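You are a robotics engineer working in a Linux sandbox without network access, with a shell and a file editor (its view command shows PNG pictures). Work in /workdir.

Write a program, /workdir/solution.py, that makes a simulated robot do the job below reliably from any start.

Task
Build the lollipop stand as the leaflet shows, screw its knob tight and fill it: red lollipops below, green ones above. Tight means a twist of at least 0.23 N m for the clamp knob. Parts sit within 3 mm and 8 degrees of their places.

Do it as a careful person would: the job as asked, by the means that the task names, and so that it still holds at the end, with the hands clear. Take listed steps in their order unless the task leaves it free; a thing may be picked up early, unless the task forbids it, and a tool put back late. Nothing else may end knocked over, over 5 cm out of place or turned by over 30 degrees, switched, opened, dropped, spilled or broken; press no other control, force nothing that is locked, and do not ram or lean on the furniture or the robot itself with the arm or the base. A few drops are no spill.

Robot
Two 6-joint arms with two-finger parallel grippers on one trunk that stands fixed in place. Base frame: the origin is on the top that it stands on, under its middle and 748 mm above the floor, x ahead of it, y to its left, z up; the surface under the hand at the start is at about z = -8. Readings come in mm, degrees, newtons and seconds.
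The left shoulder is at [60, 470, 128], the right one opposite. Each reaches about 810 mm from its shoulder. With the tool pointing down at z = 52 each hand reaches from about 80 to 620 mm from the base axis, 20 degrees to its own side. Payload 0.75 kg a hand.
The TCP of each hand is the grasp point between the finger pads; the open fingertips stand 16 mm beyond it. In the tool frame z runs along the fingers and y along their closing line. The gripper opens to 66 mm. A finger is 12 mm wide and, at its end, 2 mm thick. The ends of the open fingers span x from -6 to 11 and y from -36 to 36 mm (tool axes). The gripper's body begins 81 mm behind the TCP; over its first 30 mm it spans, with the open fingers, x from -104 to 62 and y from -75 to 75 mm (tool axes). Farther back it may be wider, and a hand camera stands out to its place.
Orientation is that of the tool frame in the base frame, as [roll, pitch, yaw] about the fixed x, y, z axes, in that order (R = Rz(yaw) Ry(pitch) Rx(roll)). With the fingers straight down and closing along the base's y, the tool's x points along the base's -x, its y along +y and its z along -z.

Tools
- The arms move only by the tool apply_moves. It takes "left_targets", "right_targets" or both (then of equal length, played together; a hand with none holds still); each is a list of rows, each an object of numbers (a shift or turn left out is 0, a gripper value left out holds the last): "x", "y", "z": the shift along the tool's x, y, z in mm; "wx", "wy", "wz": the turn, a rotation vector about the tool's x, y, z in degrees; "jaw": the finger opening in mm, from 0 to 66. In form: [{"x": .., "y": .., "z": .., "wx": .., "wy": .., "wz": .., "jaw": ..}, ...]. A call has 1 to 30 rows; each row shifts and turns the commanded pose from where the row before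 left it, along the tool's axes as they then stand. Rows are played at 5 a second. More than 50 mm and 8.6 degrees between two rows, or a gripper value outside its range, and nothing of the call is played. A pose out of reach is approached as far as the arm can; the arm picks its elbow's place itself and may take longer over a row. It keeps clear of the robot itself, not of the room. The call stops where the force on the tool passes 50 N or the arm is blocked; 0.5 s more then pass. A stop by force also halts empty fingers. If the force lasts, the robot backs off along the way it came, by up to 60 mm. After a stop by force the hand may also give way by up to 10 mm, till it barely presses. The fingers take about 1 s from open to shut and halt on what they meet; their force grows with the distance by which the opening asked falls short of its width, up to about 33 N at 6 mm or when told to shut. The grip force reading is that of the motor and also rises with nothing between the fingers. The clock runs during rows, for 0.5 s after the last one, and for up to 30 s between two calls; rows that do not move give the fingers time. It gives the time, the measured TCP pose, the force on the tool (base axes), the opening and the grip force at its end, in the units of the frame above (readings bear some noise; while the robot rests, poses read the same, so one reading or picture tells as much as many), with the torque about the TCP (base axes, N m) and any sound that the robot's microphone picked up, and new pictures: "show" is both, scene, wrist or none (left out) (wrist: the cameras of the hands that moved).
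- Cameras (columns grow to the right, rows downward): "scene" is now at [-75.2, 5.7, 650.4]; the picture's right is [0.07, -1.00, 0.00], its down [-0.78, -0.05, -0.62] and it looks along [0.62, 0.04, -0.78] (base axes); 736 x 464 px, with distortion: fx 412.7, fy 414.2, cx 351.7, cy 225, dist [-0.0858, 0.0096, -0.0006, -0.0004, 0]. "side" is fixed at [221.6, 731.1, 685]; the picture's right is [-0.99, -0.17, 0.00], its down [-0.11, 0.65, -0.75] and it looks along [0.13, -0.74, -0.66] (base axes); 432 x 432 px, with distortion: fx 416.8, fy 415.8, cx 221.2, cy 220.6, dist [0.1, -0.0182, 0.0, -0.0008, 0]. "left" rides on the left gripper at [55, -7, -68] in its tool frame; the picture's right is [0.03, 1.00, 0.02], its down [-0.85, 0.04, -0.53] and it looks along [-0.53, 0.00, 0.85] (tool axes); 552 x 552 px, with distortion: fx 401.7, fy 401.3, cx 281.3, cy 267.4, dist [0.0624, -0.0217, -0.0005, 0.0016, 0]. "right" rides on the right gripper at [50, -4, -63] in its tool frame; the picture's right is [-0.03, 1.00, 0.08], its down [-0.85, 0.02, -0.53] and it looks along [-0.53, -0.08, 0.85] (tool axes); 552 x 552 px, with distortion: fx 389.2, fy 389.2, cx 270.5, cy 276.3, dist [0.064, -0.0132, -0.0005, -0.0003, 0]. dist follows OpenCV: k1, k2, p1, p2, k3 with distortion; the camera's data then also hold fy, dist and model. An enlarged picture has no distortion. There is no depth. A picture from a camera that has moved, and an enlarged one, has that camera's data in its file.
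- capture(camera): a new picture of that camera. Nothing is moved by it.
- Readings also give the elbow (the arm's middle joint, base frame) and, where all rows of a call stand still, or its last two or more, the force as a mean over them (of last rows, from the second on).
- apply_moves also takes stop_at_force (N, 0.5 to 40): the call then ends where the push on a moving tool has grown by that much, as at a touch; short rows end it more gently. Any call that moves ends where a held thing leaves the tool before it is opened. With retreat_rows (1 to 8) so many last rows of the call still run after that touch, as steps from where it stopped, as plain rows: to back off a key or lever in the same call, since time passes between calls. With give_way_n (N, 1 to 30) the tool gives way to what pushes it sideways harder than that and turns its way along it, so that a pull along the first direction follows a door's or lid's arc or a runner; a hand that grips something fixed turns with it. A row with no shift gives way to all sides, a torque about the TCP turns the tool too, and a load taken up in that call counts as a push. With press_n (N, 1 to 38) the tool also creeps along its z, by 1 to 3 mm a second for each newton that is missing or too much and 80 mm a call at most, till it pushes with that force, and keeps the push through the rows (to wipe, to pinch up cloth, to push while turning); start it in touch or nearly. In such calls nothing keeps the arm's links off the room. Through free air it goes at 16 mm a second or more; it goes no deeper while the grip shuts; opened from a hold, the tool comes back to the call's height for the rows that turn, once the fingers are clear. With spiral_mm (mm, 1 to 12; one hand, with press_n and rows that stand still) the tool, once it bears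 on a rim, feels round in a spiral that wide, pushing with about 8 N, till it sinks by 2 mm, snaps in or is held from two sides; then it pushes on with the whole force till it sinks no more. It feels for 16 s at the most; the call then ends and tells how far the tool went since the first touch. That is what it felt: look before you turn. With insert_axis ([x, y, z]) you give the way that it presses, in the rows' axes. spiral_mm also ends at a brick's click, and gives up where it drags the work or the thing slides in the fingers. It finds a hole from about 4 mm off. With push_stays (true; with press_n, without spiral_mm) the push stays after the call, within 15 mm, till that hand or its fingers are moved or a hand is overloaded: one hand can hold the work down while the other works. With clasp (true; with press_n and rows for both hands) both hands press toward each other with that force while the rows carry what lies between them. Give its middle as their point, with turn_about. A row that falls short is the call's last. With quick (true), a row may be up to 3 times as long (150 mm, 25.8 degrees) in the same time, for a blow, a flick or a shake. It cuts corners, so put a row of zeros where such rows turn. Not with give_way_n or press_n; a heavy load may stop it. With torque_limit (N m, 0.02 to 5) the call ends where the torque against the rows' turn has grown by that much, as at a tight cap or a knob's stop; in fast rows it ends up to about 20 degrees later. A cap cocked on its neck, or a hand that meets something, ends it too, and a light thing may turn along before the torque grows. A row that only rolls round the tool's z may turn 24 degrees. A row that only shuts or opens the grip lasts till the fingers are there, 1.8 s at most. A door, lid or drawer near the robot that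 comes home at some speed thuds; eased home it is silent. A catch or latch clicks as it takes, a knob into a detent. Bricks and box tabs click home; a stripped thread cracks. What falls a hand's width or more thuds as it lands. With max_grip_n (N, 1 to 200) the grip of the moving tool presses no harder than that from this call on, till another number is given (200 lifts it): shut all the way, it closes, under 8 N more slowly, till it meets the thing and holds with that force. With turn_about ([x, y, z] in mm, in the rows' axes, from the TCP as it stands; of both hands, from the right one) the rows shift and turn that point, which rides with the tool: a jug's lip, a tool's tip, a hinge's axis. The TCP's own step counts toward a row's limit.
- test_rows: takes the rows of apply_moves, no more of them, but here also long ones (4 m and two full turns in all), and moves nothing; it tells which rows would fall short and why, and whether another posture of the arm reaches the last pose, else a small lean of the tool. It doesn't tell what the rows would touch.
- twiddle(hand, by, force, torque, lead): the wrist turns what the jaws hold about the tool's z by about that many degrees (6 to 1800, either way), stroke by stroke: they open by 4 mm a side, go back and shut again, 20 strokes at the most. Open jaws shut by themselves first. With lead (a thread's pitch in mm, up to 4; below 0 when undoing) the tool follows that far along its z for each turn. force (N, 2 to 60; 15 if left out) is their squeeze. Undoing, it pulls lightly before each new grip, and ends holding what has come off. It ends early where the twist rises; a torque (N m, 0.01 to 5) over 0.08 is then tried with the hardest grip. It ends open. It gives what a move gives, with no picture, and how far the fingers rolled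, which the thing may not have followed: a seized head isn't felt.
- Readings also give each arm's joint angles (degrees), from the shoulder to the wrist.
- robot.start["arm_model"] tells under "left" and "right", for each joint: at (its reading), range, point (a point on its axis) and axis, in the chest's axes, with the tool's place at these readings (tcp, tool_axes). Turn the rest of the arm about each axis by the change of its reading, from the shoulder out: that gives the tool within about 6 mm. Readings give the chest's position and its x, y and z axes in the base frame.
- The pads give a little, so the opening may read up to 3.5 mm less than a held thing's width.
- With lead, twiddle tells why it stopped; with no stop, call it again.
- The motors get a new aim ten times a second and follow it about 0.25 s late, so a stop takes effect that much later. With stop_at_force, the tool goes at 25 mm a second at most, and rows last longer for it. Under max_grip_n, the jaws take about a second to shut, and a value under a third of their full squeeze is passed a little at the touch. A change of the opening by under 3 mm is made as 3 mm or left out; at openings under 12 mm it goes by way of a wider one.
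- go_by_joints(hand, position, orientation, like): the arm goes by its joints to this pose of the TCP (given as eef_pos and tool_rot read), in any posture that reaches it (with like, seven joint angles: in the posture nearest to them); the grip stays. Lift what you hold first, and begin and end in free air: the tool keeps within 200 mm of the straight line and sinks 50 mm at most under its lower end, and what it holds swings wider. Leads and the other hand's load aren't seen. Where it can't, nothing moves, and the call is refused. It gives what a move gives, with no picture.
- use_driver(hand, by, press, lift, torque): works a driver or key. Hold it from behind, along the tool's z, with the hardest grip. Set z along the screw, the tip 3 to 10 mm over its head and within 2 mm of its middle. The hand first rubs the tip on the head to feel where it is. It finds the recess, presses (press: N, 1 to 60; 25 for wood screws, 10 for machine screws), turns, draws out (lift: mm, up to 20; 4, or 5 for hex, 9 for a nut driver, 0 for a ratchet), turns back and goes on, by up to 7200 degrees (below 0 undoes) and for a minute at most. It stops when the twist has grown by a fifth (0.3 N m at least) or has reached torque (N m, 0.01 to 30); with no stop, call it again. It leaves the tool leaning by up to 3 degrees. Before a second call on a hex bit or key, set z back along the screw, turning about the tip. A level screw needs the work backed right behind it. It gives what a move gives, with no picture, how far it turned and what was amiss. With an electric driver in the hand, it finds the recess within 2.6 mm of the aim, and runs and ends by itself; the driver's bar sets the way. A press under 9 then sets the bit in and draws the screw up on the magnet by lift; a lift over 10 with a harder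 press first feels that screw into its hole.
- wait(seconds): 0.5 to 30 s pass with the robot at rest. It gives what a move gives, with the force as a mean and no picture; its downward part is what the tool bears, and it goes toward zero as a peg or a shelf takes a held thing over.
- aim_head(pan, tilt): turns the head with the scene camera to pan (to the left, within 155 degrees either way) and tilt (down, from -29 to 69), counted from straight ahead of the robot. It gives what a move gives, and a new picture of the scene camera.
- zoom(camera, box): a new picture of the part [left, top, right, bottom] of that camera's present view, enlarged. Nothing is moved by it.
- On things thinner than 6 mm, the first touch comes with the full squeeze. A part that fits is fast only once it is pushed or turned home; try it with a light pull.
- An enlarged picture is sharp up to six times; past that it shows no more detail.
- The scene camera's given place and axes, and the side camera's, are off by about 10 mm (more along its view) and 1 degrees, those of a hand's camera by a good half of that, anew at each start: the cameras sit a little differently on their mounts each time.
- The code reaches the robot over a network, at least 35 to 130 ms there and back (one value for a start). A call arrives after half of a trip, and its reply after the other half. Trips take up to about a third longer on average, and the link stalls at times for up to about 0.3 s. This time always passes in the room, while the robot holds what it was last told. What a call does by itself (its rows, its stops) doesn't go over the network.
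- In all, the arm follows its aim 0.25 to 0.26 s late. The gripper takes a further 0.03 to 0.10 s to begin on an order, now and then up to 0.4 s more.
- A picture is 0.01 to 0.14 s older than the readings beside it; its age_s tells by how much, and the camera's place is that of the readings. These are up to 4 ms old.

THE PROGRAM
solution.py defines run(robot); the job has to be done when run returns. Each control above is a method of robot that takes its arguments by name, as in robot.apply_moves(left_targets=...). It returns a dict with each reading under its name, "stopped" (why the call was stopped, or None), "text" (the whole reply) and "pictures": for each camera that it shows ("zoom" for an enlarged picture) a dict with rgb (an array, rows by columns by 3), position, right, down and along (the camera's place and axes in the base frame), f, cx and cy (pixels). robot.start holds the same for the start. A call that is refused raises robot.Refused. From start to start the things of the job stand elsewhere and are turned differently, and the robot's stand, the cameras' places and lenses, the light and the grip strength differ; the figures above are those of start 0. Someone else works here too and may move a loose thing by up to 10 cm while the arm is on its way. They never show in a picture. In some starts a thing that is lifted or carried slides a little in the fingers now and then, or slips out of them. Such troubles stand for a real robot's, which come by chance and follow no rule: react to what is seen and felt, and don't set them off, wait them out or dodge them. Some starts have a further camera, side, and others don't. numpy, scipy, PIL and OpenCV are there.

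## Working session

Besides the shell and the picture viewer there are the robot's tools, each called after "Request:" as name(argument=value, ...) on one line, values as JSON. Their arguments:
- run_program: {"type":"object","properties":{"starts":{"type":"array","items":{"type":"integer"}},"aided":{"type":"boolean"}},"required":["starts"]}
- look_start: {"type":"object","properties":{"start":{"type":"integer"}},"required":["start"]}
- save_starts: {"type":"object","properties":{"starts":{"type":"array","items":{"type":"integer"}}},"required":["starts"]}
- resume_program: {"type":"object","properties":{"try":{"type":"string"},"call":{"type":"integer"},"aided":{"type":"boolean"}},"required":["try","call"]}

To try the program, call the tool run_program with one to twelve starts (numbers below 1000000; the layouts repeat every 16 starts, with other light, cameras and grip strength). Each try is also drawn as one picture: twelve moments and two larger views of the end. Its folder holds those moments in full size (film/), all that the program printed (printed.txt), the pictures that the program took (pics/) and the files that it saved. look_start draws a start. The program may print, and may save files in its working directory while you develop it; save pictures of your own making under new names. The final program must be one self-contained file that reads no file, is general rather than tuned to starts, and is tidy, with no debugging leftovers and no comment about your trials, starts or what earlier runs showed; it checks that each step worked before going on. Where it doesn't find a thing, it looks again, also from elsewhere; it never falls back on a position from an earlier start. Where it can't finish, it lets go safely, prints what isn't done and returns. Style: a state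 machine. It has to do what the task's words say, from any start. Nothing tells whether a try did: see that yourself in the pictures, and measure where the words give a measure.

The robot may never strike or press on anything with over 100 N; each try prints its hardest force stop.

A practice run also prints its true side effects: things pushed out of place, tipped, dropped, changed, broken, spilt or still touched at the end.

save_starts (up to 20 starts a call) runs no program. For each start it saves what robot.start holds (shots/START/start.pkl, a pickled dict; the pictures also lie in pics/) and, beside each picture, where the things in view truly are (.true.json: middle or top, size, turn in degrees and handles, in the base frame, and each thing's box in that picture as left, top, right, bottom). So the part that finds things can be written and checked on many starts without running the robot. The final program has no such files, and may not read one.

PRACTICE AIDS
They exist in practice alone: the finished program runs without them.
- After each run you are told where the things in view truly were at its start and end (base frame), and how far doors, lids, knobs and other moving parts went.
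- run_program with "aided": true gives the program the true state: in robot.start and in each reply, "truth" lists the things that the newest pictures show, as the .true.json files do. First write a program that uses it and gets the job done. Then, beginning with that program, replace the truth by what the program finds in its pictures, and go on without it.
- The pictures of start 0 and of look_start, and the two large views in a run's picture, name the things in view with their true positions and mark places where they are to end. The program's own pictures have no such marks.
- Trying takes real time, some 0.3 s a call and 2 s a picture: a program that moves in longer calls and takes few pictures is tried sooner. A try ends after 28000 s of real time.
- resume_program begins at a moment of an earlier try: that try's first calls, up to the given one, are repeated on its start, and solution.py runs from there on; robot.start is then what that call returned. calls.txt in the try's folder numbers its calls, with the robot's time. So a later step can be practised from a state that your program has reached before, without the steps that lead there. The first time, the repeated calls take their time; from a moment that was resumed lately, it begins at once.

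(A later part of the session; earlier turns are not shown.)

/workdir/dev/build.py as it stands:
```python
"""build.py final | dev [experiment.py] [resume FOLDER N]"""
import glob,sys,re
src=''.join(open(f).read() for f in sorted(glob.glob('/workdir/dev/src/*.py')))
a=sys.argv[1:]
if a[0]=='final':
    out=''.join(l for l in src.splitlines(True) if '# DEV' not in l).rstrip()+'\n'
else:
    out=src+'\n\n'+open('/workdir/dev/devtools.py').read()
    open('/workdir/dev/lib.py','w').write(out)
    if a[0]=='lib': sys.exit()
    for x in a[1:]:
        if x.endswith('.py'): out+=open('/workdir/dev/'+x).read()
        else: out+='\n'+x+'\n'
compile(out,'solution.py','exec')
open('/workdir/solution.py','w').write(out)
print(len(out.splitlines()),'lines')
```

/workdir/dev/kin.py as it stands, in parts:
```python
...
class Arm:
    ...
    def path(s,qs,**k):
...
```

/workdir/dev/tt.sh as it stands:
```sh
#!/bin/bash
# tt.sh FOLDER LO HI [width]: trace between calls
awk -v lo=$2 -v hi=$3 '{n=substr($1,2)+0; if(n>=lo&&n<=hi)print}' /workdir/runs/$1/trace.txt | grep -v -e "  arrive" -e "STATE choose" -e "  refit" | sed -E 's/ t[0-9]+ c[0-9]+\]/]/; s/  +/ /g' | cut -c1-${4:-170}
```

```bash
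cd /workdir/dev; cat ../runs/081_start208/printed.txt; ./tt.sh 081_start208 110 200 200 | grep -v -e "find" -e " down " | head -50; python build.py final; cp /workdir/solution.py final_c.py; python unused.py; awk 'length>100' final_c.py; diff final_b.py final_c.py
```

```text
[110] leaflet [548.51 162.09 -7.88] 0.98 0.73
[110] STATE look
[129] STATE inspect
[130] view left 1 0.81
[133] head red [390.25 107.02 45.71] [1. 0.]
[133] head red [390.25 121.02 119.21] [0.97 0. ]
[133] inspect foot [283.51 42.3 -7.85] [-0.19 -0.17 0. ] [0. 0. 1.] 0.00 57.41 2 0.56
[133] STATE inspect
[134] view left 1 0.88
[137] leans large tier 0.38 0.70 [-7.5 -3.72 11.15] [0.04 0.07 1. ]
[137] head red [420.72 115.05 3.71] [0.98 0. ]
[137] head red [413.72 111.55 24.71] [0.49 0. ]
[137] head green [270.22 213.05 59.71] [0.98 0. ]
[137] inspect large tier [325.86 122.49 3.34] [-7.95 -3.65 11.15] [0.04 0.07 1. ] 4.42 68.86 2 0.74
[137] STATE plan
[137] plan large tier takes 2 direct 0.08 tried 0 ('left', (0.04), array([326., 122., 3.]), array([-0.24, -0.59, -0.77])) ('left', (0.04), array([284., 42., 29.]), array([-0.31, -0.48, -0.82])) axis [
[137] STATE pick
[141] spot [-0.49 0.85 0. ] 0.69
[144] grip 27.60 28.97 31.90
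[145] STATE aim
[150] view right 1 0.88
[154] stand [ 0. -0.01 0. ] 0.33 0.63
[154] measured [-0.26 -0.15 -0.63] [ 0.32 -0.16 0.65] 2 0.69
[154] STATE insert
[162] stand [0.01 0.01 0. ] 0.03 0.63
[162] glance [ 0.04 -0.17 0.21] [-0.05 -0.1 0.04] 0.71 off [ 0.47 0.43 109.54]
[175] view right 1 0.77
[178] stand [-0.01 0.02 0. ] -0.09 0.53
[178] measured [ 0.12 -0.38 -0.93] [ 0.03 -0.09 -0.09] 3 0.73
[178] seated [ 0.23 -0.09 -1.49] [-0.01 0. 1. ]
[178] STATE release
[180] STATE verify
[182] stand [0. 0.01 0. ] -0.48 0.52
[182] measured [-0.66 0.26 0.04] [-0.02 0.29 0.31] 2 0.71
[182] mounted large tier [-0.44 0.16 -1.45] [-0. 0. 1.]
[182] STATE look
[188] stand [-0.79 0.15 0. ] 0.90 0.64
2332 lines
1205,1206c1205,1206
< # it can rest: how far it is tipped, and which headings to try, in degrees.
< Look = namedtuple("Look", "kind colour length radius middle enough rests")
---
> # it can rest: how far it is tipped, which headings to try, and how far it may lean, in degrees.
> Look = namedtuple("Look", "kind colour length radius middle enough rests lean", defaults=[0])
1215a1216
> LOOKS += [look._replace(lean=8) for look in LOOKS if look.kind in SOCKETS]
1271a1273,1276
> def moved(body, way, lengths):
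>     return [body.at(shift(length * way) @ body.pose) for length in lengths]
> 
> 
1278c1283
<             body = resting(Body(look.kind, pose, scale), level)
---
>             body = resting(Body(look.kind, pose, scale), level + look.radius * look.lean * DEG)
1362,1363c1367,1369
<             body, _ = best_fit(guesses, close, around, (4, 4, 0), 5 * Z, grow)
<             result = fit(body, close, around, (1, 1, 0.5), 2 * Z, grow / 5)
---
>             swing = np.array([look.lean, look.lean, 5])
>             body, _ = best_fit(guesses, close, around, (4, 4, look.lean), swing, grow)
>             result = fit(body, close, around, (1, 1, 0.5 + look.lean / 3), 0.4 * swing, grow / 5)
1545c1551
<         """The thing fitted anew, and the share that fits.  A stick may have swung or slid far."""
---
>         """The thing fitted anew, and the share that fits.  It may have swung or slid far."""
1551,1552c1557
<             rises = [0] if near[1] > 0.42 else range(-8, 17, 8)
<             guesses = [thing.at(shift(rise * Z) @ thing.pose) for rise in rises]
---
>             guesses = moved(thing, Z, [0] if near[1] > 0.5 else range(-16, 17, 8))
1555c1560
<             far = fit(thing, pictures, around, 5, 3 * swing)
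---
>             far = best_fit(moved(thing, Z, (0, -10)), pictures, around, 5, 3 * swing)
1584c1589
<             thing.pose = fit(thing, pictures, self.around(thing), (2, 2, 0), 3 * Z)[0].pose
---
>             thing.pose = self.as_it_rests(thing, pictures).pose
1590a1596,1604
> 
>     def as_it_rests(self, part, pictures):
>         """The part fitted at its height or, where that fits a tier clearly better, leaning."""
>         around, sight = self.around(part), unit(pictures[0].eye - part.place)
>         level, share = fit(part, pictures, around, (2, 2, 0), 3 * Z)
>         if part.kind not in SOCKETS:
>             return level
>         leaning, better = best_fit(moved(part, sight, (0, 15, 30)), pictures, around, 4, 5)
>         return leaning if better > share + 0.1 else level
```

Request:
run_program(starts=[220,221,222,223,224,225,226,227,228,229,230,231])

```text
start 220: the program ran to its end; ended at 1948 s after 1324 calls; force stops 0; side effects: none; picture: runs/082_start220/film.png
truly, at the start (base frame, mm): large tier middle [288.0, 303.0, 7.0], turned 86.0 degrees; small tier middle [185.0, -165.0, 7.0], turned -40.0 degrees; spacer sleeve middle [151.0, 84.0, 14.0], turned -88.0 degrees; red lollipop middle [491.0, 37.0, 1.0], turned -111.0 degrees; green lollipop middle [470.0, 311.0, 1.0], turned -32.0 degrees; green lollipop middle [409.0, 15.0, 1.0], turned -27.0 degrees; red lollipop middle [470.0, 184.0, 13.0], turned -38.0 degrees; green lollipop middle [254.0, -230.0, 1.0], turned -148.0 degrees; red lollipop middle [375.0, -333.0, 1.0], turned 54.0 degrees; green lollipop middle [344.0, -313.0, 20.0], turned 147.0 degrees; red lollipop middle [412.0, -170.0, 18.0], turned 130.0 degrees; clamp knob middle [223.0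, -382.0, 7.0], turned 8.0 degrees; lollipop holder middle [438.0, 234.0, 15.0], turned -89.0 degrees; lollipop holder middle [386.0, -165.0, 11.0], turned -91.0 degrees; lollipop stand foot middle [298.0, 31.0, 70.0], turned -57.0 degrees; leaflet middle [671.0, 97.0, 132.0], turned -93.0 degrees
truly, at the end (base frame, mm): large tier middle [298.0, 32.0, 47.0], turned 36.0 degrees; small tier middle [299.0, 32.0, 117.0], turned 34.0 degrees; spacer sleeve middle [299.0, 31.0, 82.0], turned -42.0 degrees; red lollipop middle [234.0, 41.0, 81.0], turned -41.0 degrees; green lollipop middle [329.0, 52.0, 151.0], turned 122.0 degrees; green lollipop middle [318.0, 1.0, 151.0], turned 25.0 degrees; red lollipop middle [309.0, 97.0, 80.0], turned 155.0 degrees; green lollipop middle [270.0, 11.0, 151.0], turned -101.0 degrees; red lollipop middle [365.0, 21.0, 81.0], turned 65.0 degrees; green lollipop middle [276.0, 62.0, 151.0], turned -11.0 degrees; red lollipop middle [287.0, -35.0, 81.0], turned 72.0 degrees; clamp knob middle [298.0, 32.0, 145.0], turned -63.0 degrees; lollipop holder middle [438.0, 234.0, 15.0], turned -89.0 degrees
The knob is tight with a twist of 0.40 N m.
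The stand is built, tight and filled.

start 221: the program ran to its end; ended at 2091 s after 1350 calls; force stops 0; side effects: none; picture: runs/082_start221/film.png
truly, at the start (base frame, mm): large tier middle [174.0, 199.0, 7.0], turned 28.0 degrees; small tier middle [107.0, -181.0, 7.0], turned 22.0 degrees; spacer sleeve middle [469.0, -391.0, 14.0], turned -139.0 degrees; red lollipop middle [372.0, 304.0, 2.0], turned 64.0 degrees; green lollipop middle [288.0, 316.0, 2.0], turned -7.0 degrees; green lollipop middle [490.0, 313.0, 2.0], turned -151.0 degrees; red lollipop middle [310.0, 93.0, 2.0], turned -28.0 degrees; green lollipop middle [530.0, -301.0, 2.0], turned 124.0 degrees; red lollipop middle [444.0, 0.0, 2.0], turned 69.0 degrees; green lollipop middle [323.0, -243.0, 2.0], turned 40.0 degrees; red lollipop middle [445.0, -441.0, 2.0], turned 97.0 degrees; clamp knob middle [331.0, -303.0, 7.0], turned 126.0 degrees; lollipop stand foot middle [318.0, -24.0, 66.0], turned -138.0 degrees; lollipop holder middle [409.0, -214.0, 11.0], turned -87.0 degrees; lollipop holder middle [426.0, 187.0, 11.0], turned -87.0 degrees; leaflet middle [676.0, -73.0, 137.0], turned -92.0 degrees
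truly, at the end (base frame, mm): large tier middle [318.0, -26.0, 45.0], turned 132.0 degrees; small tier middle [318.0, -26.0, 110.0], turned 41.0 degrees; spacer sleeve middle [317.0, -25.0, 78.0], turned -98.0 degrees; red lollipop middle [322.0, 35.0, 76.0], turned 161.0 degrees; green lollipop middle [342.0, -52.0, 142.0], turned 176.0 degrees; green lollipop middle [295.0, 2.0, 142.0], turned 117.0 degrees; red lollipop middle [316.0, -88.0, 76.0], turned -53.0 degrees; green lollipop middle [344.0, -1.0, 142.0], turned -50.0 degrees; red lollipop middle [381.0, -30.0, 76.0], turned 168.0 degrees; green lollipop middle [293.0, -48.0, 142.0], turned -156.0 degrees; red lollipop middle [257.0, -21.0, 76.0], turned 179.0 degrees; clamp knob middle [318.0, -25.0, 137.0], turned -172.0 degrees; lollipop holder middle [409.0, -214.0, 11.0], turned -87.0 degrees
Setback in pick: the sleeve is no longer where it was
The knob is tight with a twist of 0.38 N m.
The stand is built, tight and filled.

start 222: the program ran to its end; ended at 1810 s after 1222 calls; force stops 0; side effects: none; picture: runs/082_start222/film.png
truly, at the start (base frame, mm): large tier middle [152.0, 193.0, 5.0], turned 151.0 degrees; small tier middle [182.0, -217.0, 5.0], turned -100.0 degrees; spacer sleeve middle [451.0, -361.0, 12.0], turned 25.0 degrees; red lollipop middle [236.0, 147.0, 0.0], turned -77.0 degrees; green lollipop middle [468.0, 85.0, 0.0], turned -140.0 degrees; green lollipop middle [338.0, 142.0, 0.0], turned -22.0 degrees; red lollipop middle [316.0, -119.0, 0.0], turned -44.0 degrees; green lollipop middle [473.0, 0.0, 0.0], turned -129.0 degrees; red lollipop middle [447.0, -105.0, 0.0], turned 129.0 degrees; green lollipop middle [526.0, -140.0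, 0.0], turned -150.0 degrees; red lollipop middle [271.0, -402.0, 0.0], turned -99.0 degrees; clamp knob middle [494.0, -70.0, 5.0], turned -64.0 degrees; lollipop stand foot middle [297.0, 3.0, 65.0], turned -131.0 degrees; lollipop holder middle [393.0, -211.0, 10.0], turned -84.0 degrees; lollipop holder middle [405.0, 218.0, 10.0], turned -94.0 degrees; leaflet middle [659.0, -42.0, 131.0], turned -79.0 degrees
truly, at the end (base frame, mm): large tier middle [296.0, 1.0, 43.0], turned 141.0 degrees; small tier middle [296.0, 1.0, 110.0], turned -133.0 degrees; spacer sleeve middle [296.0, 1.0, 77.0], turned 77.0 degrees; red lollipop middle [291.0, 63.0, 76.0], turned 99.0 degrees; green lollipop middle [271.0, 24.0, 142.0], turned -70.0 degrees; green lollipop middle [320.0, 25.0, 142.0], turned -163.0 degrees; red lollipop middle [360.0, 8.0, 76.0], turned 108.0 degrees; green lollipop middle [324.0, -23.0, 142.0], turned 60.0 degrees; red lollipop middle [234.0, -6.0, 76.0], turned -160.0 degrees; green lollipop middle [272.0, -25.0, 142.0], turned 65.0 degrees; red lollipop middle [302.0, -60.0, 76.0], turned 62.0 degrees; clamp knob middle [296.0, 1.0, 137.0], turned -35.0 degrees; lollipop holder middle [393.0, -211.0, 10.0], turned -84.0 degrees
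The knob is tight with a twist of 0.41 N m.
The stand is built, tight and filled.

start 223: the program ran to its end; ended at 1847 s after 1256 calls; force stops 0; side effects: none; picture: runs/082_start223/film.png
truly, at the start (base frame, mm): large tier middle [200.0, 268.0, 5.0], turned 4.0 degrees; small tier middle [161.0, -309.0, 5.0], turned 132.0 degrees; spacer sleeve middle [336.0, -159.0, 11.0], turned 108.0 degrees; red lollipop middle [359.0, 402.0, -1.0], turned -28.0 degrees; green lollipop middle [305.0, 442.0, -1.0], turned -168.0 degrees; green lollipop middle [555.0, 73.0, 3.0], turned 0.0 degrees; red lollipop middle [122.0, 118.0, -1.0], turned 153.0 degrees; red lollipop middle [494.0, 10.0, -1.0], turned -174.0 degrees; green lollipop middle [169.0, -199.0, -1.0], turned -71.0 degrees; red lollipop middle [482.0, 135.0, -1.0], turned -71.0 degrees; clamp knob middle [226.0, -61.0, 5.0], turned 134.0 degrees; lollipop stand foot middle [287.0, 93.0, 66.0], turned -132.0 degrees; lollipop holder middle [390.0, -100.0, 9.0], turned -85.0 degrees; lollipop holder middle [404.0, 298.0, 12.0], turned -76.0 degrees; leaflet middle [646.0, 156.0, 126.0], turned -79.0 degrees
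truly, at the end (base frame, mm): large tier middle [287.0, 94.0, 43.0], turned 49.0 degrees; small tier middle [287.0, 94.0, 111.0], turned -132.0 degrees; spacer sleeve middle [286.0, 94.0, 77.0], turned -39.0 degrees; red lollipop middle [222.0, 88.0, 76.0], turned 34.0 degrees; green lollipop middle [259.0, 119.0, 144.0], turned 105.0 degrees; green lollipop middle [315.0, 71.0, 144.0], turned -152.0 degrees; red lollipop middle [282.0, 157.0, 76.0], turned 24.0 degrees; green lollipop middle [310.0, 122.0, 144.0], turned -21.0 degrees; red lollipop middle [289.0, 29.0, 76.0], turned 77.0 degrees; green lollipop middle [264.0, 68.0, 144.0], turned -24.0 degrees; red lollipop middle [351.0, 98.0, 76.0], turned -143.0 degrees; clamp knob middle [287.0, 93.0, 138.0], turned -6.0 degrees; lollipop holder middle [405.0, 298.0, 12.0], turned -76.0 degrees
Setback in pick: the small tier is no longer where it was
The knob is tight with a twist of 0.39 N m.
The stand is built, tight and filled.

start 224: the program ran to its end; ended at 1842 s after 1225 calls; force stops 0; side effects: none; picture: runs/082_start224/film.png
truly, at the start (base frame, mm): large tier middle [223.0, 253.0, 5.0], turned -149.0 degrees; small tier middle [241.0, -82.0, 5.0], turned 125.0 degrees; spacer sleeve middle [293.0, -345.0, 12.0], turned 152.0 degrees; red lollipop middle [455.0, 123.0, 18.0], turned 141.0 degrees; green lollipop middle [465.0, 306.0, 8.0], turned 173.0 degrees; green lollipop middle [314.0, 206.0, 0.0], turned 10.0 degrees; red lollipop middle [454.0, 145.0, 5.0], turned -6.0 degrees; green lollipop middle [294.0, -243.0, 0.0], turned -11.0 degrees; red lollipop middle [499.0, -103.0, 0.0], turned 109.0 degrees; green lollipop middle [491.0, 220.0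, 0.0], turned 63.0 degrees; red lollipop middle [407.0, -328.0, 0.0], turned 67.0 degrees; clamp knob middle [464.0, -140.0, 5.0], turned -52.0 degrees; lollipop holder middle [398.0, -161.0, 12.0], turned -91.0 degrees; lollipop stand foot middle [288.0, 43.0, 63.0], turned -122.0 degrees; lollipop holder middle [432.0, 242.0, 9.0], turned -91.0 degrees; leaflet middle [645.0, 149.0, 122.0], turned -99.0 degrees
truly, at the end (base frame, mm): large tier middle [289.0, 44.0, 42.0], turned -121.0 degrees; small tier middle [289.0, 43.0, 107.0], turned 148.0 degrees; spacer sleeve middle [289.0, 44.0, 74.0], turned 16.0 degrees; red lollipop middle [275.0, 102.0, 73.0], turned -37.0 degrees; green lollipop middle [320.0, 25.0, 138.0], turned -155.0 degrees; green lollipop middle [308.0, 71.0, 138.0], turned 83.0 degrees; red lollipop middle [348.0, 57.0, 73.0], turned 26.0 degrees; green lollipop middle [260.0, 63.0, 138.0], turned -50.0 degrees; red lollipop middle [230.0, 29.0, 73.0], turned -39.0 degrees; green lollipop middle [270.0, 14.0, 138.0], turned -168.0 degrees; red lollipop middle [305.0, -16.0, 73.0], turned -73.0 degrees; clamp knob middle [289.0, 44.0, 132.0], turned -135.0 degrees; lollipop holder middle [432.0, 242.0, 9.0], turned -91.0 degrees
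The knob is tight with a twist of 0.39 N m.
The stand is built, tight and filled.

start 225: the program ran to its end; ended at 2293 s after 1451 calls; force stops 0; side effects: none; picture: runs/082_start225/film.png
truly, at the start (base frame, mm): large tier middle [171.0, 301.0, 6.0], turned -102.0 degrees; small tier middle [156.0, -27.0, 6.0], turned 27.0 degrees; spacer sleeve middle [70.0, -274.0, 13.0], turned -40.0 degrees; red lollipop middle [188.0, 184.0, 1.0], turned 109.0 degrees; green lollipop middle [364.0, 255.0, 1.0], turned -87.0 degrees; green lollipop middle [524.0, 354.0, 1.0], turned -35.0 degrees; red lollipop middle [441.0, 34.0, 17.0], turned -89.0 degrees; green lollipop middle [508.0, 167.0, 1.0], turned 87.0 degrees; red lollipop middle [318.0, -48.0, 1.0], turned 67.0 degrees; green lollipop middle [199.0, 64.0, 1.0], turned -4.0 degrees; red lollipop middle [424.0, 44.0, 1.0], turned -130.0 degrees; clamp knob middle [292.0, -224.0, 6.0], turned 35.0 degrees; lollipop holder middle [434.0, 288.0, 11.0], turned -96.0 degrees; lollipop stand foot middle [295.0, 107.0, 66.0], turned -89.0 degrees; lollipop holder middle [375.0, -108.0, 14.0], turned -92.0 degrees
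truly, at the end (base frame, mm): large tier middle [305.0, 99.0, 44.0], turned -10.0 degrees; small tier middle [306.0, 99.0, 110.0], turned -11.0 degrees; spacer sleeve middle [306.0, 100.0, 77.0], turned -139.0 degrees; red lollipop middle [357.0, 133.0, 76.0], turned -69.0 degrees; green lollipop middle [338.0, 92.0, 142.0], turned -133.0 degrees; green lollipop middle [273.0, 105.0, 142.0], turned -100.0 degrees; red lollipop middle [256.0, 64.0, 76.0], turned -164.0 degrees; green lollipop middle [312.0, 133.0, 142.0], turned 117.0 degrees; red lollipop middle [340.0, 49.0, 76.0], turned -168.0 degrees; green lollipop middle [297.0, 65.0, 142.0], turned 23.0 degrees; red lollipop middle [269.0, 151.0, 76.0], turned 109.0 degrees; clamp knob middle [306.0, 99.0, 136.0], turned -174.0 degrees; lollipop holder middle [434.0, 288.0, 11.0], turned -96.0 degrees
The knob is tight with a twist of 0.37 N m.
Setback in insert: the left fingers no longer feel the red
The red has slipped out of the fingers.
Setback in verify: the red is not to be seen at its seat
Setback in insert: the right fingers no longer feel the red
The red has slipped out of the fingers.
Setback in insert: the left fingers no longer feel the green
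The green has slipped out of the fingers.
Setback in insert: the right fingers no longer feel the green
The green has slipped out of the fingers.
The stand is built, tight and filled.

start 226: the program ran to its end; ended at 1985 s after 1309 calls; force stops 0; side effects: none; picture: runs/082_start226/film.png
truly, at the start (base frame, mm): large tier middle [182.0, 131.0, 12.0], turned 129.0 degrees; small tier middle [255.0, -386.0, 12.0], turned -47.0 degrees; spacer sleeve middle [505.0, -369.0, 19.0], turned -91.0 degrees; red lollipop middle [636.0, 197.0, 6.0], turned -74.0 degrees; green lollipop middle [338.0, 65.0, 6.0], turned 79.0 degrees; green lollipop middle [475.0, 31.0, 6.0], turned -129.0 degrees; red lollipop middle [595.0, 112.0, 7.0], turned -101.0 degrees; green lollipop middle [120.0, -230.0, 6.0], turned 176.0 degrees; red lollipop middle [470.0, -412.0, 6.0], turned 178.0 degrees; green lollipop middle [203.0, -352.0, 10.0], turned -174.0 degrees; red lollipop middle [212.0, -354.0, 6.0], turned 144.0 degrees; clamp knob middle [131.0, -308.0, 12.0], turned -178.0 degrees; lollipop holder middle [386.0, 101.0, 20.0], turned -62.0 degrees; lollipop stand foot middle [276.0, -119.0, 78.0], turned -87.0 degrees; lollipop holder middle [371.0, -335.0, 16.0], turned -80.0 degrees; leaflet middle [627.0, -94.0, 122.0], turned -76.0 degrees
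truly, at the end (base frame, mm): large tier middle [279.0, -118.0, 54.0], turned -175.0 degrees; small tier middle [279.0, -118.0, 127.0], turned -86.0 degrees; spacer sleeve middle [279.0, -117.0, 90.0], turned -86.0 degrees; red lollipop middle [226.0, -73.0, 89.0], turned 107.0 degrees; green lollipop middle [280.0, -156.0, 163.0], turned -149.0 degrees; green lollipop middle [278.0, -80.0, 163.0], turned -18.0 degrees; red lollipop middle [323.0, -63.0, 89.0], turned 6.0 degrees; green lollipop middle [317.0, -113.0, 163.0], turned 159.0 degrees; red lollipop middle [332.0, -161.0, 89.0], turned -109.0 degrees; green lollipop middle [239.0, -122.0, 163.0], turned -75.0 degrees; red lollipop middle [236.0, -171.0, 89.0], turned 160.0 degrees; clamp knob middle [279.0, -117.0, 157.0], turned 32.0 degrees; lollipop holder middle [371.0, -335.0, 16.0], turned -80.0 degrees
The knob is tight with a twist of 0.40 N m.
The red has slid in the fingers.
The stand is built, tight and filled.

start 227: the program ran to its end; ended at 1993 s after 1321 calls; force stops 0; side effects: none; picture: runs/082_start227/film.png
truly, at the start (base frame, mm): large tier middle [135.0, 247.0, 8.0], turned -16.0 degrees; small tier middle [233.0, -121.0, 8.0], turned -7.0 degrees; spacer sleeve middle [93.0, -101.0, 14.0], turned 22.0 degrees; red lollipop middle [393.0, 322.0, 2.0], turned 34.0 degrees; green lollipop middle [111.0, 55.0, 2.0], turned 149.0 degrees; green lollipop middle [180.0, 138.0, 2.0], turned 144.0 degrees; red lollipop middle [330.0, -7.0, 2.0], turned -134.0 degrees; green lollipop middle [249.0, -297.0, 2.0], turned -155.0 degrees; red lollipop middle [428.0, 82.0, 2.0], turned -95.0 degrees; green lollipop middle [371.0, -306.0, 2.0], turned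 -118.0 degrees; red lollipop middle [235.0, -387.0, 6.0], turned 171.0 degrees; clamp knob middle [397.0, -91.0, 8.0], turned -134.0 degrees; lollipop holder middle [335.0, -171.0, 12.0], turned -86.0 degrees; lollipop stand foot middle [237.0, 30.0, 67.0], turned -42.0 degrees; lollipop holder middle [361.0, 258.0, 12.0], turned -69.0 degrees; leaflet middle [594.0, 57.0, 120.0], turned -86.0 degrees
truly, at the end (base frame, mm): large tier middle [230.0, 29.0, 45.0], turned -48.0 degrees; small tier middle [230.0, 28.0, 112.0], turned 128.0 degrees; spacer sleeve middle [230.0, 28.0, 78.0], turned 155.0 degrees; red lollipop middle [234.0, 90.0, 77.0], turned 76.0 degrees; green lollipop middle [258.0, 48.0, 143.0], turned 55.0 degrees; green lollipop middle [250.0, 1.0, 143.0], turned -67.0 degrees; red lollipop middle [291.0, 26.0, 77.0], turned -180.0 degrees; green lollipop middle [208.0, 57.0, 143.0], turned 74.0 degrees; red lollipop middle [166.0, 31.0, 77.0], turned 153.0 degrees; green lollipop middle [203.0, 8.0, 143.0], turned 37.0 degrees; red lollipop middle [228.0, -34.0, 77.0], turned -32.0 degrees; clamp knob middle [230.0, 29.0, 138.0], turned 9.0 degrees; lollipop holder middle [361.0, 258.0, 12.0], turned -69.0 degrees
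The knob is tight with a twist of 0.40 N m.
The stand is built, tight and filled.

start 228: the program ran to its end; ended at 2012 s after 1338 calls; force stops 0; side effects: none; picture: runs/082_start228/film.png
truly, at the start (base frame, mm): large tier middle [117.0, 250.0, 11.0], turned -70.0 degrees; small tier middle [213.0, -91.0, 11.0], turned 152.0 degrees; spacer sleeve middle [438.0, -171.0, 18.0], turned -178.0 degrees; red lollipop middle [494.0, 293.0, 6.0], turned 172.0 degrees; green lollipop middle [436.0, 105.0, 10.0], turned -65.0 degrees; green lollipop middle [338.0, 293.0, 6.0], turned -121.0 degrees; red lollipop middle [477.0, 429.0, 6.0], turned 42.0 degrees; green lollipop middle [384.0, 13.0, 6.0], turned -56.0 degrees; red lollipop middle [472.0, 74.0, 6.0], turned -160.0 degrees; green lollipop middle [239.0, -353.0, 6.0], turned 8.0 degrees; red lollipop middle [407.0, -53.0, 10.0], turned 22.0 degrees; clamp knob middle [197.0, -290.0, 11.0], turned 77.0 degrees; lollipop stand foot middle [285.0, 59.0, 74.0], turned -79.0 degrees; lollipop holder middle [375.0, -149.0, 16.0], turned -92.0 degrees; lollipop holder middle [417.0, 262.0, 19.0], turned -77.0 degrees; leaflet middle [634.0, -51.0, 140.0], turned -83.0 degrees
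truly, at the end (base frame, mm): large tier middle [287.0, 60.0, 51.0], turned 10.0 degrees; small tier middle [287.0, 60.0, 120.0], turned 100.0 degrees; spacer sleeve middle [288.0, 60.0, 86.0], turned 85.0 degrees; red lollipop middle [324.0, 112.0, 84.0], turned -86.0 degrees; green lollipop middle [292.0, 25.0, 154.0], turned 145.0 degrees; green lollipop middle [323.0, 65.0, 154.0], turned -6.0 degrees; red lollipop middle [235.0, 98.0, 84.0], turned -44.0 degrees; green lollipop middle [282.0, 95.0, 154.0], turned -160.0 degrees; red lollipop middle [340.0, 21.0, 84.0], turned -33.0 degrees; green lollipop middle [253.0, 53.0, 154.0], turned -115.0 degrees; red lollipop middle [249.0, 7.0, 84.0], turned 129.0 degrees; clamp knob middle [287.0, 60.0, 148.0], turned 31.0 degrees; lollipop holder middle [417.0, 262.0, 19.0], turned -77.0 degrees
The knob is tight with a twist of 0.40 N m.
The stand is built, tight and filled.

start 229: the program ran to its end; ended at 2053 s after 1326 calls; force stops 0; side effects: none; picture: runs/082_start229/film.png
truly, at the start (base frame, mm): large tier middle [258.0, 462.0, 11.0], turned 24.0 degrees; small tier middle [463.0, 83.0, 11.0], turned -93.0 degrees; spacer sleeve middle [137.0, -129.0, 18.0], turned 40.0 degrees; red lollipop middle [282.0, 244.0, 5.0], turned -136.0 degrees; green lollipop middle [511.0, 252.0, 5.0], turned 115.0 degrees; green lollipop middle [406.0, 158.0, 5.0], turned -69.0 degrees; red lollipop middle [374.0, 505.0, 5.0], turned 133.0 degrees; green lollipop middle [-9.0, 217.0, 5.0], turned -93.0 degrees; red lollipop middle [140.0, -69.0, 5.0], turned 16.0 degrees; green lollipop middle [461.0, -124.0, 5.0], turned 138.0 degrees; red lollipop middle [393.0, 77.0, 5.0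], turned 37.0 degrees; clamp knob middle [166.0, 52.0, 11.0], turned 18.0 degrees; lollipop holder middle [384.0, 353.0, 19.0], turned -110.0 degrees; lollipop stand foot middle [278.0, 159.0, 72.0], turned -134.0 degrees
truly, at the end (base frame, mm): large tier middle [279.0, 160.0, 49.0], turned 135.0 degrees; small tier middle [279.0, 160.0, 117.0], turned 135.0 degrees; spacer sleeve middle [280.0, 159.0, 83.0], turned 41.0 degrees; red lollipop middle [281.0, 96.0, 82.0], turned -87.0 degrees; green lollipop middle [254.0, 186.0, 149.0], turned 0.0 degrees; green lollipop middle [302.0, 134.0, 149.0], turned 21.0 degrees; red lollipop middle [279.0, 222.0, 82.0], turned -124.0 degrees; green lollipop middle [306.0, 186.0, 149.0], turned -46.0 degrees; red lollipop middle [215.0, 158.0, 82.0], turned 33.0 degrees; green lollipop middle [254.0, 136.0, 149.0], turned -118.0 degrees; red lollipop middle [344.0, 158.0, 82.0], turned -82.0 degrees; clamp knob middle [279.0, 159.0, 144.0], turned 104.0 degrees; lollipop holder middle [384.0, 353.0, 19.0], turned -110.0 degrees
The knob has slid in the fingers.
The knob has slid in the fingers.
The knob did not go home.
The knob is tight with a twist of 0.44 N m.
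Setback in insert: the left fingers no longer feel the green
The green has slipped out of the fingers.
The stand is built, tight and filled.

start 230: the program ran to its end; ended at 2069 s after 1365 calls; force stops 0; side effects: none; picture: runs/082_start230/film.png
truly, at the start (base frame, mm): large tier middle [233.0, 160.0, 8.0], turned 170.0 degrees; small tier middle [204.0, -205.0, 8.0], turned 130.0 degrees; spacer sleeve middle [359.0, -303.0, 14.0], turned 18.0 degrees; red lollipop middle [496.0, 249.0, 2.0], turned -85.0 degrees; green lollipop middle [408.0, 185.0, 6.0], turned 12.0 degrees; green lollipop middle [193.0, -18.0, 2.0], turned -110.0 degrees; red lollipop middle [431.0, 65.0, 2.0], turned -37.0 degrees; green lollipop middle [551.0, -225.0, 2.0], turned 140.0 degrees; red lollipop middle [114.0, -2.0, 2.0], turned -4.0 degrees; green lollipop middle [440.0, -80.0, 2.0], turned 20.0 degrees; red lollipop middle [225.0, -322.0, 2.0], turned -103.0 degrees; clamp knob middle [371.0, -438.0, 8.0], turned -94.0 degrees; lollipop stand foot middle [329.0, -78.0, 66.0], turned -128.0 degrees; lollipop holder middle [400.0, 97.0, 15.0], turned -156.0 degrees; lollipop holder middle [432.0, -268.0, 12.0], turned -83.0 degrees; leaflet middle [689.0, -52.0, 136.0], turned -87.0 degrees
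truly, at the end (base frame, mm): large tier middle [329.0, -78.0, 45.0], turned -127.0 degrees; small tier middle [329.0, -78.0, 109.0], turned 141.0 degrees; spacer sleeve middle [330.0, -77.0, 77.0], turned 70.0 degrees; red lollipop middle [338.0, -138.0, 76.0], turned -29.0 degrees; green lollipop middle [352.0, -51.0, 140.0], turned -39.0 degrees; green lollipop middle [308.0, -104.0, 140.0], turned -45.0 degrees; red lollipop middle [321.0, -17.0, 76.0], turned -180.0 degrees; green lollipop middle [302.0, -54.0, 140.0], turned -39.0 degrees; red lollipop middle [389.0, -69.0, 76.0], turned 93.0 degrees; green lollipop middle [355.0, -99.0, 140.0], turned 36.0 degrees; red lollipop middle [269.0, -84.0, 76.0], turned -97.0 degrees; clamp knob middle [329.0, -77.0, 135.0], turned 114.0 degrees; lollipop holder middle [432.0, -268.0, 12.0], turned -83.0 degrees
The knob is tight with a twist of 0.38 N m.
Setback in pick: the left arm cannot go straight there
The stand is built, tight and filled.

start 231: the simulator could not run this start; take another
```

```bash
cd /workdir/dev; cmp /workdir/solution.py final_c.py && cmp /workdir/solution.py ../runs/082_start220/solution.py && echo same; python - <<'EOF'
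import glob,cv2,numpy as np,os
ims=[]
for d in sorted(glob.glob('/workdir/runs/082_*')):
    fs=sorted(glob.glob(d+'/pics/*.png'),key=lambda f:int(os.path.basename(f).split('_')[0]))
    if not fs: continue
    print(d,[os.path.basename(f) for f in fs[-4:]])
    k=max(i for i,f in enumerate(fs) if 'scene' in f)
    im=cv2.imread(fs[min(k+1,len(fs)-1)]); h,w=im.shape[:2]; im=cv2.resize(im[:,max((w-h)//2,0):(w+h)//2],(440,440))
    cv2.putText(im,d[-3:],(5,22),0,0.8,(255,0,255),2); ims.append(im)
while len(ims)%4: ims.append(ims[0]*0)
cv2.imwrite('m.png',np.vstack([np.hstack(ims[i:i+4]) for i in range(0,len(ims),4)]))
EOF
cat ../runs/082_start225/printed.txt ../runs/082_start229/printed.txt; grep -c "slipped out" ../runs/082_*/printed.txt
```

```text
same
/workdir/runs/082_start220 ['1374_zoom.png', '1375_zoom.png', '1381_scene.png', '1382_zoom.png']
/workdir/runs/082_start221 ['1399_zoom.png', '1404_zoom.png', '1410_scene.png', '1411_zoom.png']
/workdir/runs/082_start222 ['1276_zoom.png', '1277_zoom.png', '1282_scene.png', '1283_zoom.png']
/workdir/runs/082_start223 ['1308_zoom.png', '1309_zoom.png', '1315_scene.png', '1316_zoom.png']
/workdir/runs/082_start224 ['1275_zoom.png', '1279_zoom.png', '1286_scene.png', '1287_zoom.png']
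/workdir/runs/082_start225 ['1505_zoom.png', '1509_zoom.png', '1515_scene.png', '1516_zoom.png']
/workdir/runs/082_start226 ['1360_zoom.png', '1361_zoom.png', '1368_scene.png', '1369_zoom.png']
/workdir/runs/082_start227 ['1376_zoom.png', '1377_zoom.png', '1382_scene.png', '1383_zoom.png']
/workdir/runs/082_start228 ['1390_zoom.png', '1391_zoom.png', '1398_scene.png', '1399_zoom.png']
/workdir/runs/082_start229 ['1381_zoom.png', '1382_zoom.png', '1387_scene.png', '1388_zoom.png']
/workdir/runs/082_start230 ['1419_zoom.png', '1420_zoom.png', '1425_scene.png', '1426_zoom.png']
The knob is tight with a twist of 0.37 N m.
Setback in insert: the left fingers no longer feel the red
The red has slipped out of the fingers.
Setback in verify: the red is not to be seen at its seat
Setback in insert: the right fingers no longer feel the red
The red has slipped out of the fingers.
Setback in insert: the left fingers no longer feel the green
The green has slipped out of the fingers.
Setback in insert: the right fingers no longer feel the green
The green has slipped out of the fingers.
The stand is built, tight and filled.
The knob has slid in the fingers.
The knob has slid in the fingers.
The knob did not go home.
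The knob is tight with a twist of 0.44 N m.
Setback in insert: the left fingers no longer feel the green
The green has slipped out of the fingers.
The stand is built, tight and filled.
../runs/082_start220/printed.txt:0
../runs/082_start221/printed.txt:0
../runs/082_start222/printed.txt:0
../runs/082_start223/printed.txt:0
../runs/082_start224/printed.txt:0
../runs/082_start225/printed.txt:4
../runs/082_start226/printed.txt:0
../runs/082_start227/printed.txt:0
../runs/082_start228/printed.txt:0
../runs/082_start229/printed.txt:1
../runs/082_start230/printed.txt:0
```

View /workdir/dev/m.png

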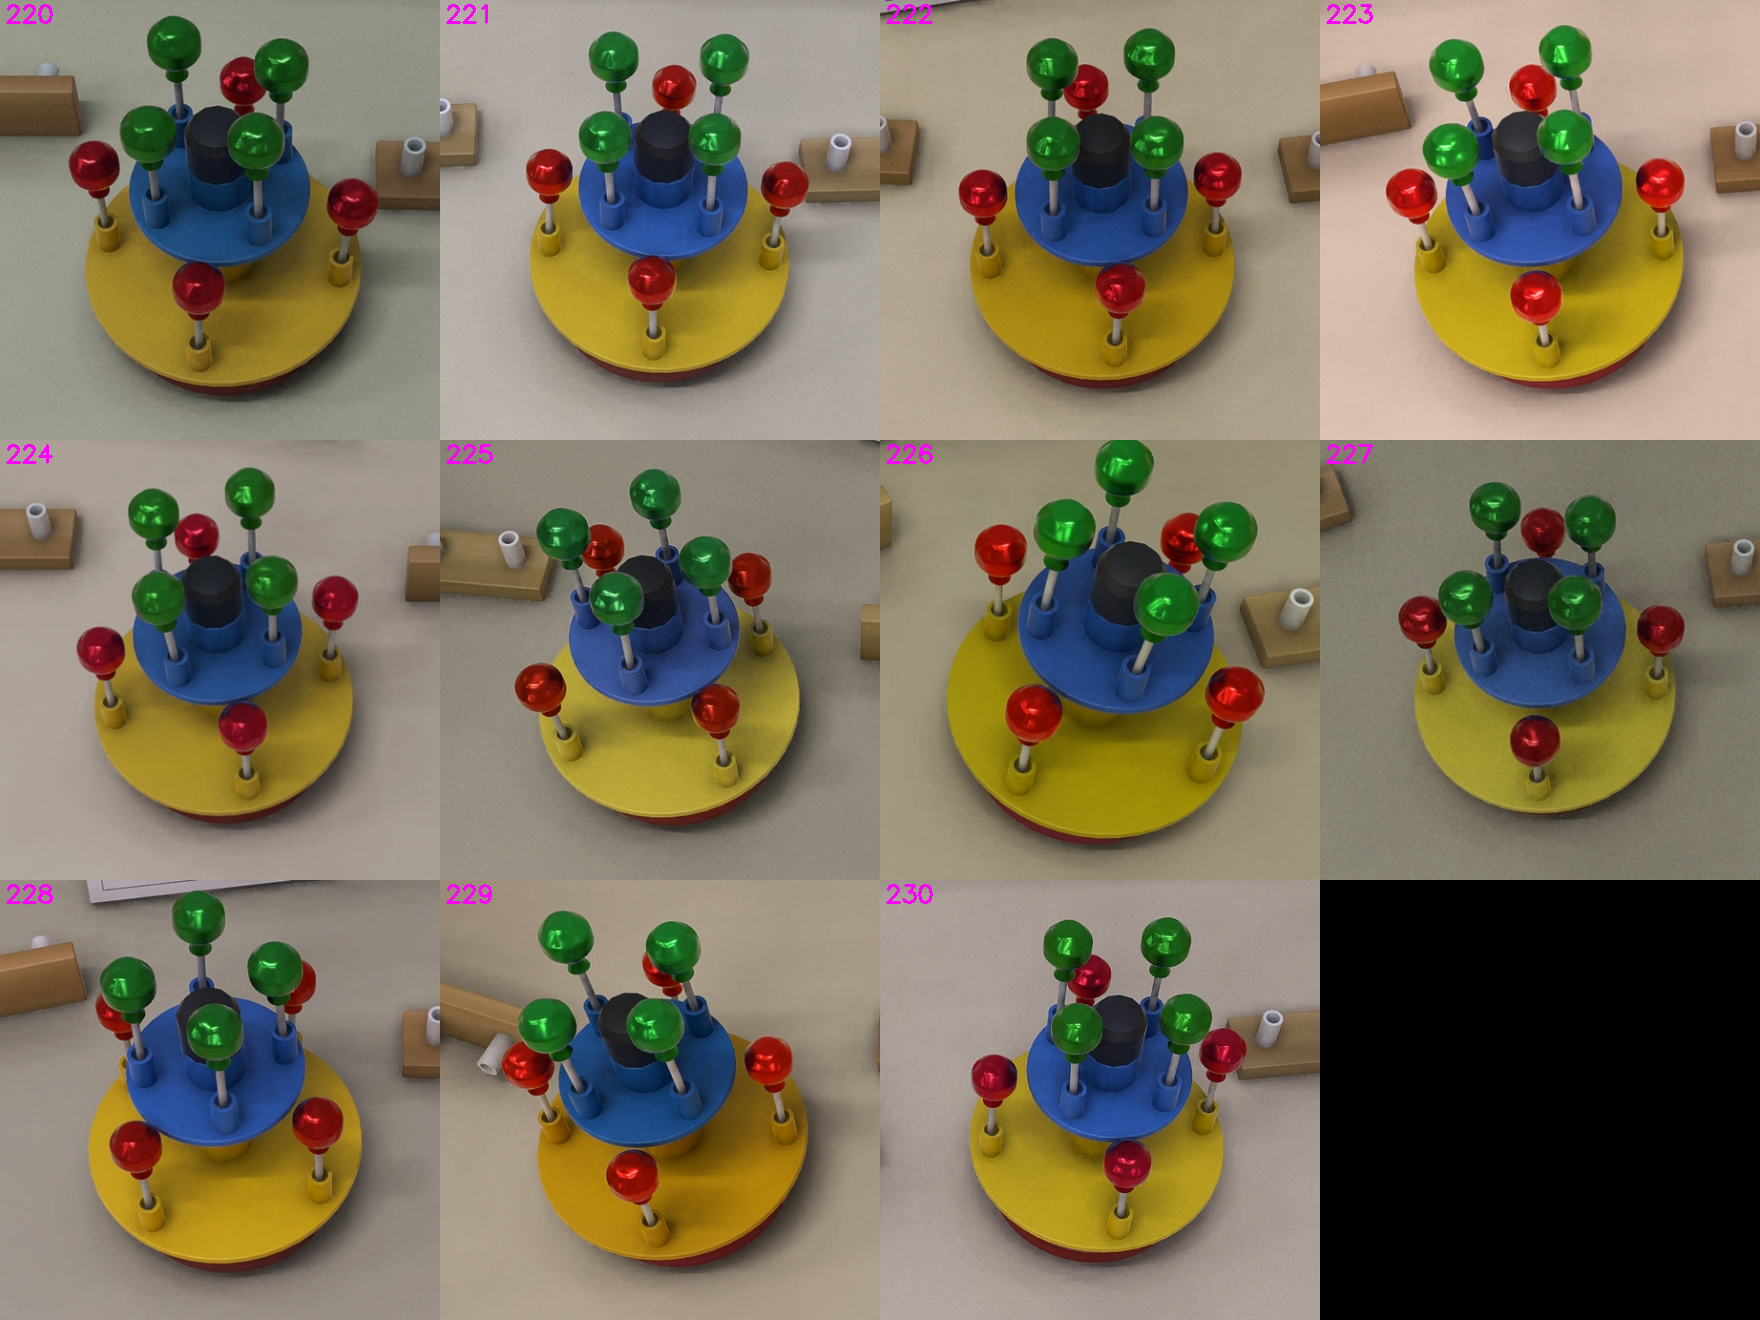

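View /workdir/runs/082_start225/film.png

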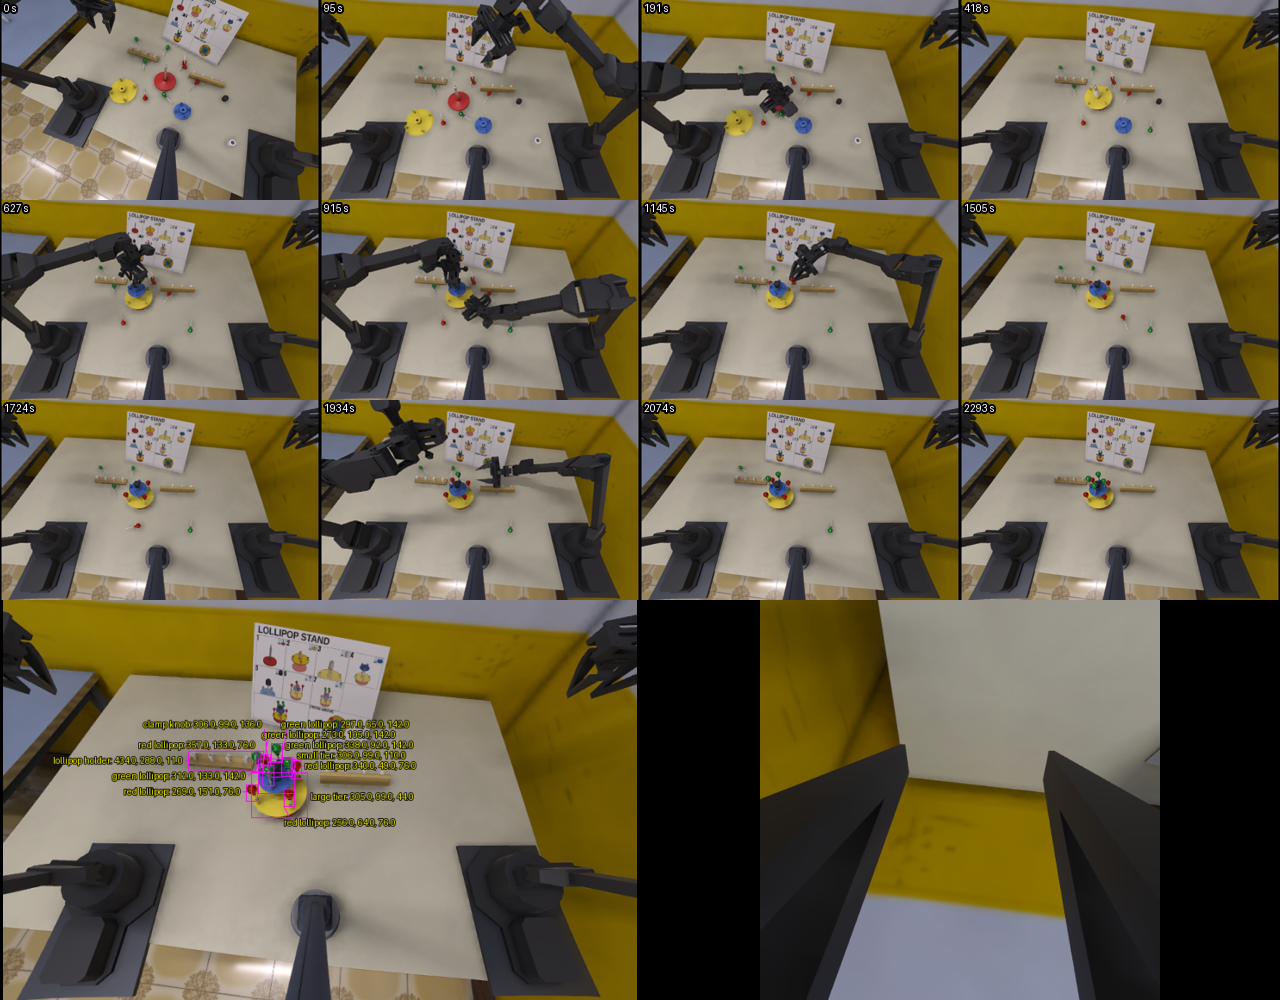

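```bash
cd /workdir/dev; python - <<'EOF'
import glob,cv2,numpy as np,os
d='/workdir/runs/082_start225'
fs=sorted(glob.glob(d+'/pics/*_scene.png'),key=lambda f:int(os.path.basename(f).split('_')[0]))
ims=[]
for f in fs:
    n=int(os.path.basename(f).split('_')[0])
    if 400<n<1260:
        im=cv2.resize(cv2.imread(f)[100:340,200:500],(420,336)); cv2.putText(im,str(n),(5,22),0,0.8,(255,0,255),2); ims.append(im)
while len(ims)%4: ims.append(ims[0]*0)
cv2.imwrite('m.png',np.vstack([np.hstack(ims[i:i+4]) for i in range(0,len(ims),4)]))
EOF
ls ../runs/082_start225/pics | grep png | sort -n | awk -F_ '$1>700 && $1<1150' | tr '\n' ' ' | sed 's/.png//g'
```

```text
714_zoom 715_zoom 721_zoom 726_scene 727_zoom 728_zoom 731_zoom 735_zoom 739_left 763_zoom 764_zoom 767_zoom 771_zoom 774_zoom 775_zoom 779_zoom 780_zoom 783_zoom 791_scene 792_zoom 793_zoom 794_zoom 797_zoom 800_zoom 805_right 828_zoom 829_zoom 832_zoom 835_zoom 836_zoom 841_zoom 842_zoom 847_scene 848_zoom 849_zoom 850_zoom 853_zoom 856_zoom 857_zoom 860_zoom 863_zoom 864_zoom 867_zoom 870_zoom 878_right 904_scene 905_zoom 906_zoom 907_zoom 908_zoom 909_zoom 912_zoom 915_zoom 919_right 943_zoom 944_zoom 948_zoom 954_zoom 961_zoom 962_zoom 966_zoom 967_zoom 972_zoom 975_zoom 976_zoom 981_zoom 988_scene 989_zoom 990_zoom 991_zoom 994_zoom 997_zoom 1001_left 1037_scene 1038_zoom 1039_zoom 1040_zoom 1041_zoom 1045_zoom 1048_zoom 1055_left 1076_zoom 1077_zoom 1080_zoom 1090_zoom 1091_zoom 1095_zoom 1096_zoom 1099_zoom 1102_zoom 1103_zoom 1106_zoom 1111_scene 1112_zoom 1113_zoom 1116_left 1117_zoom 1118_zoom 1119_zoom 1120_zoom 1123_zoom 1127_zoom 1131_left 
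```

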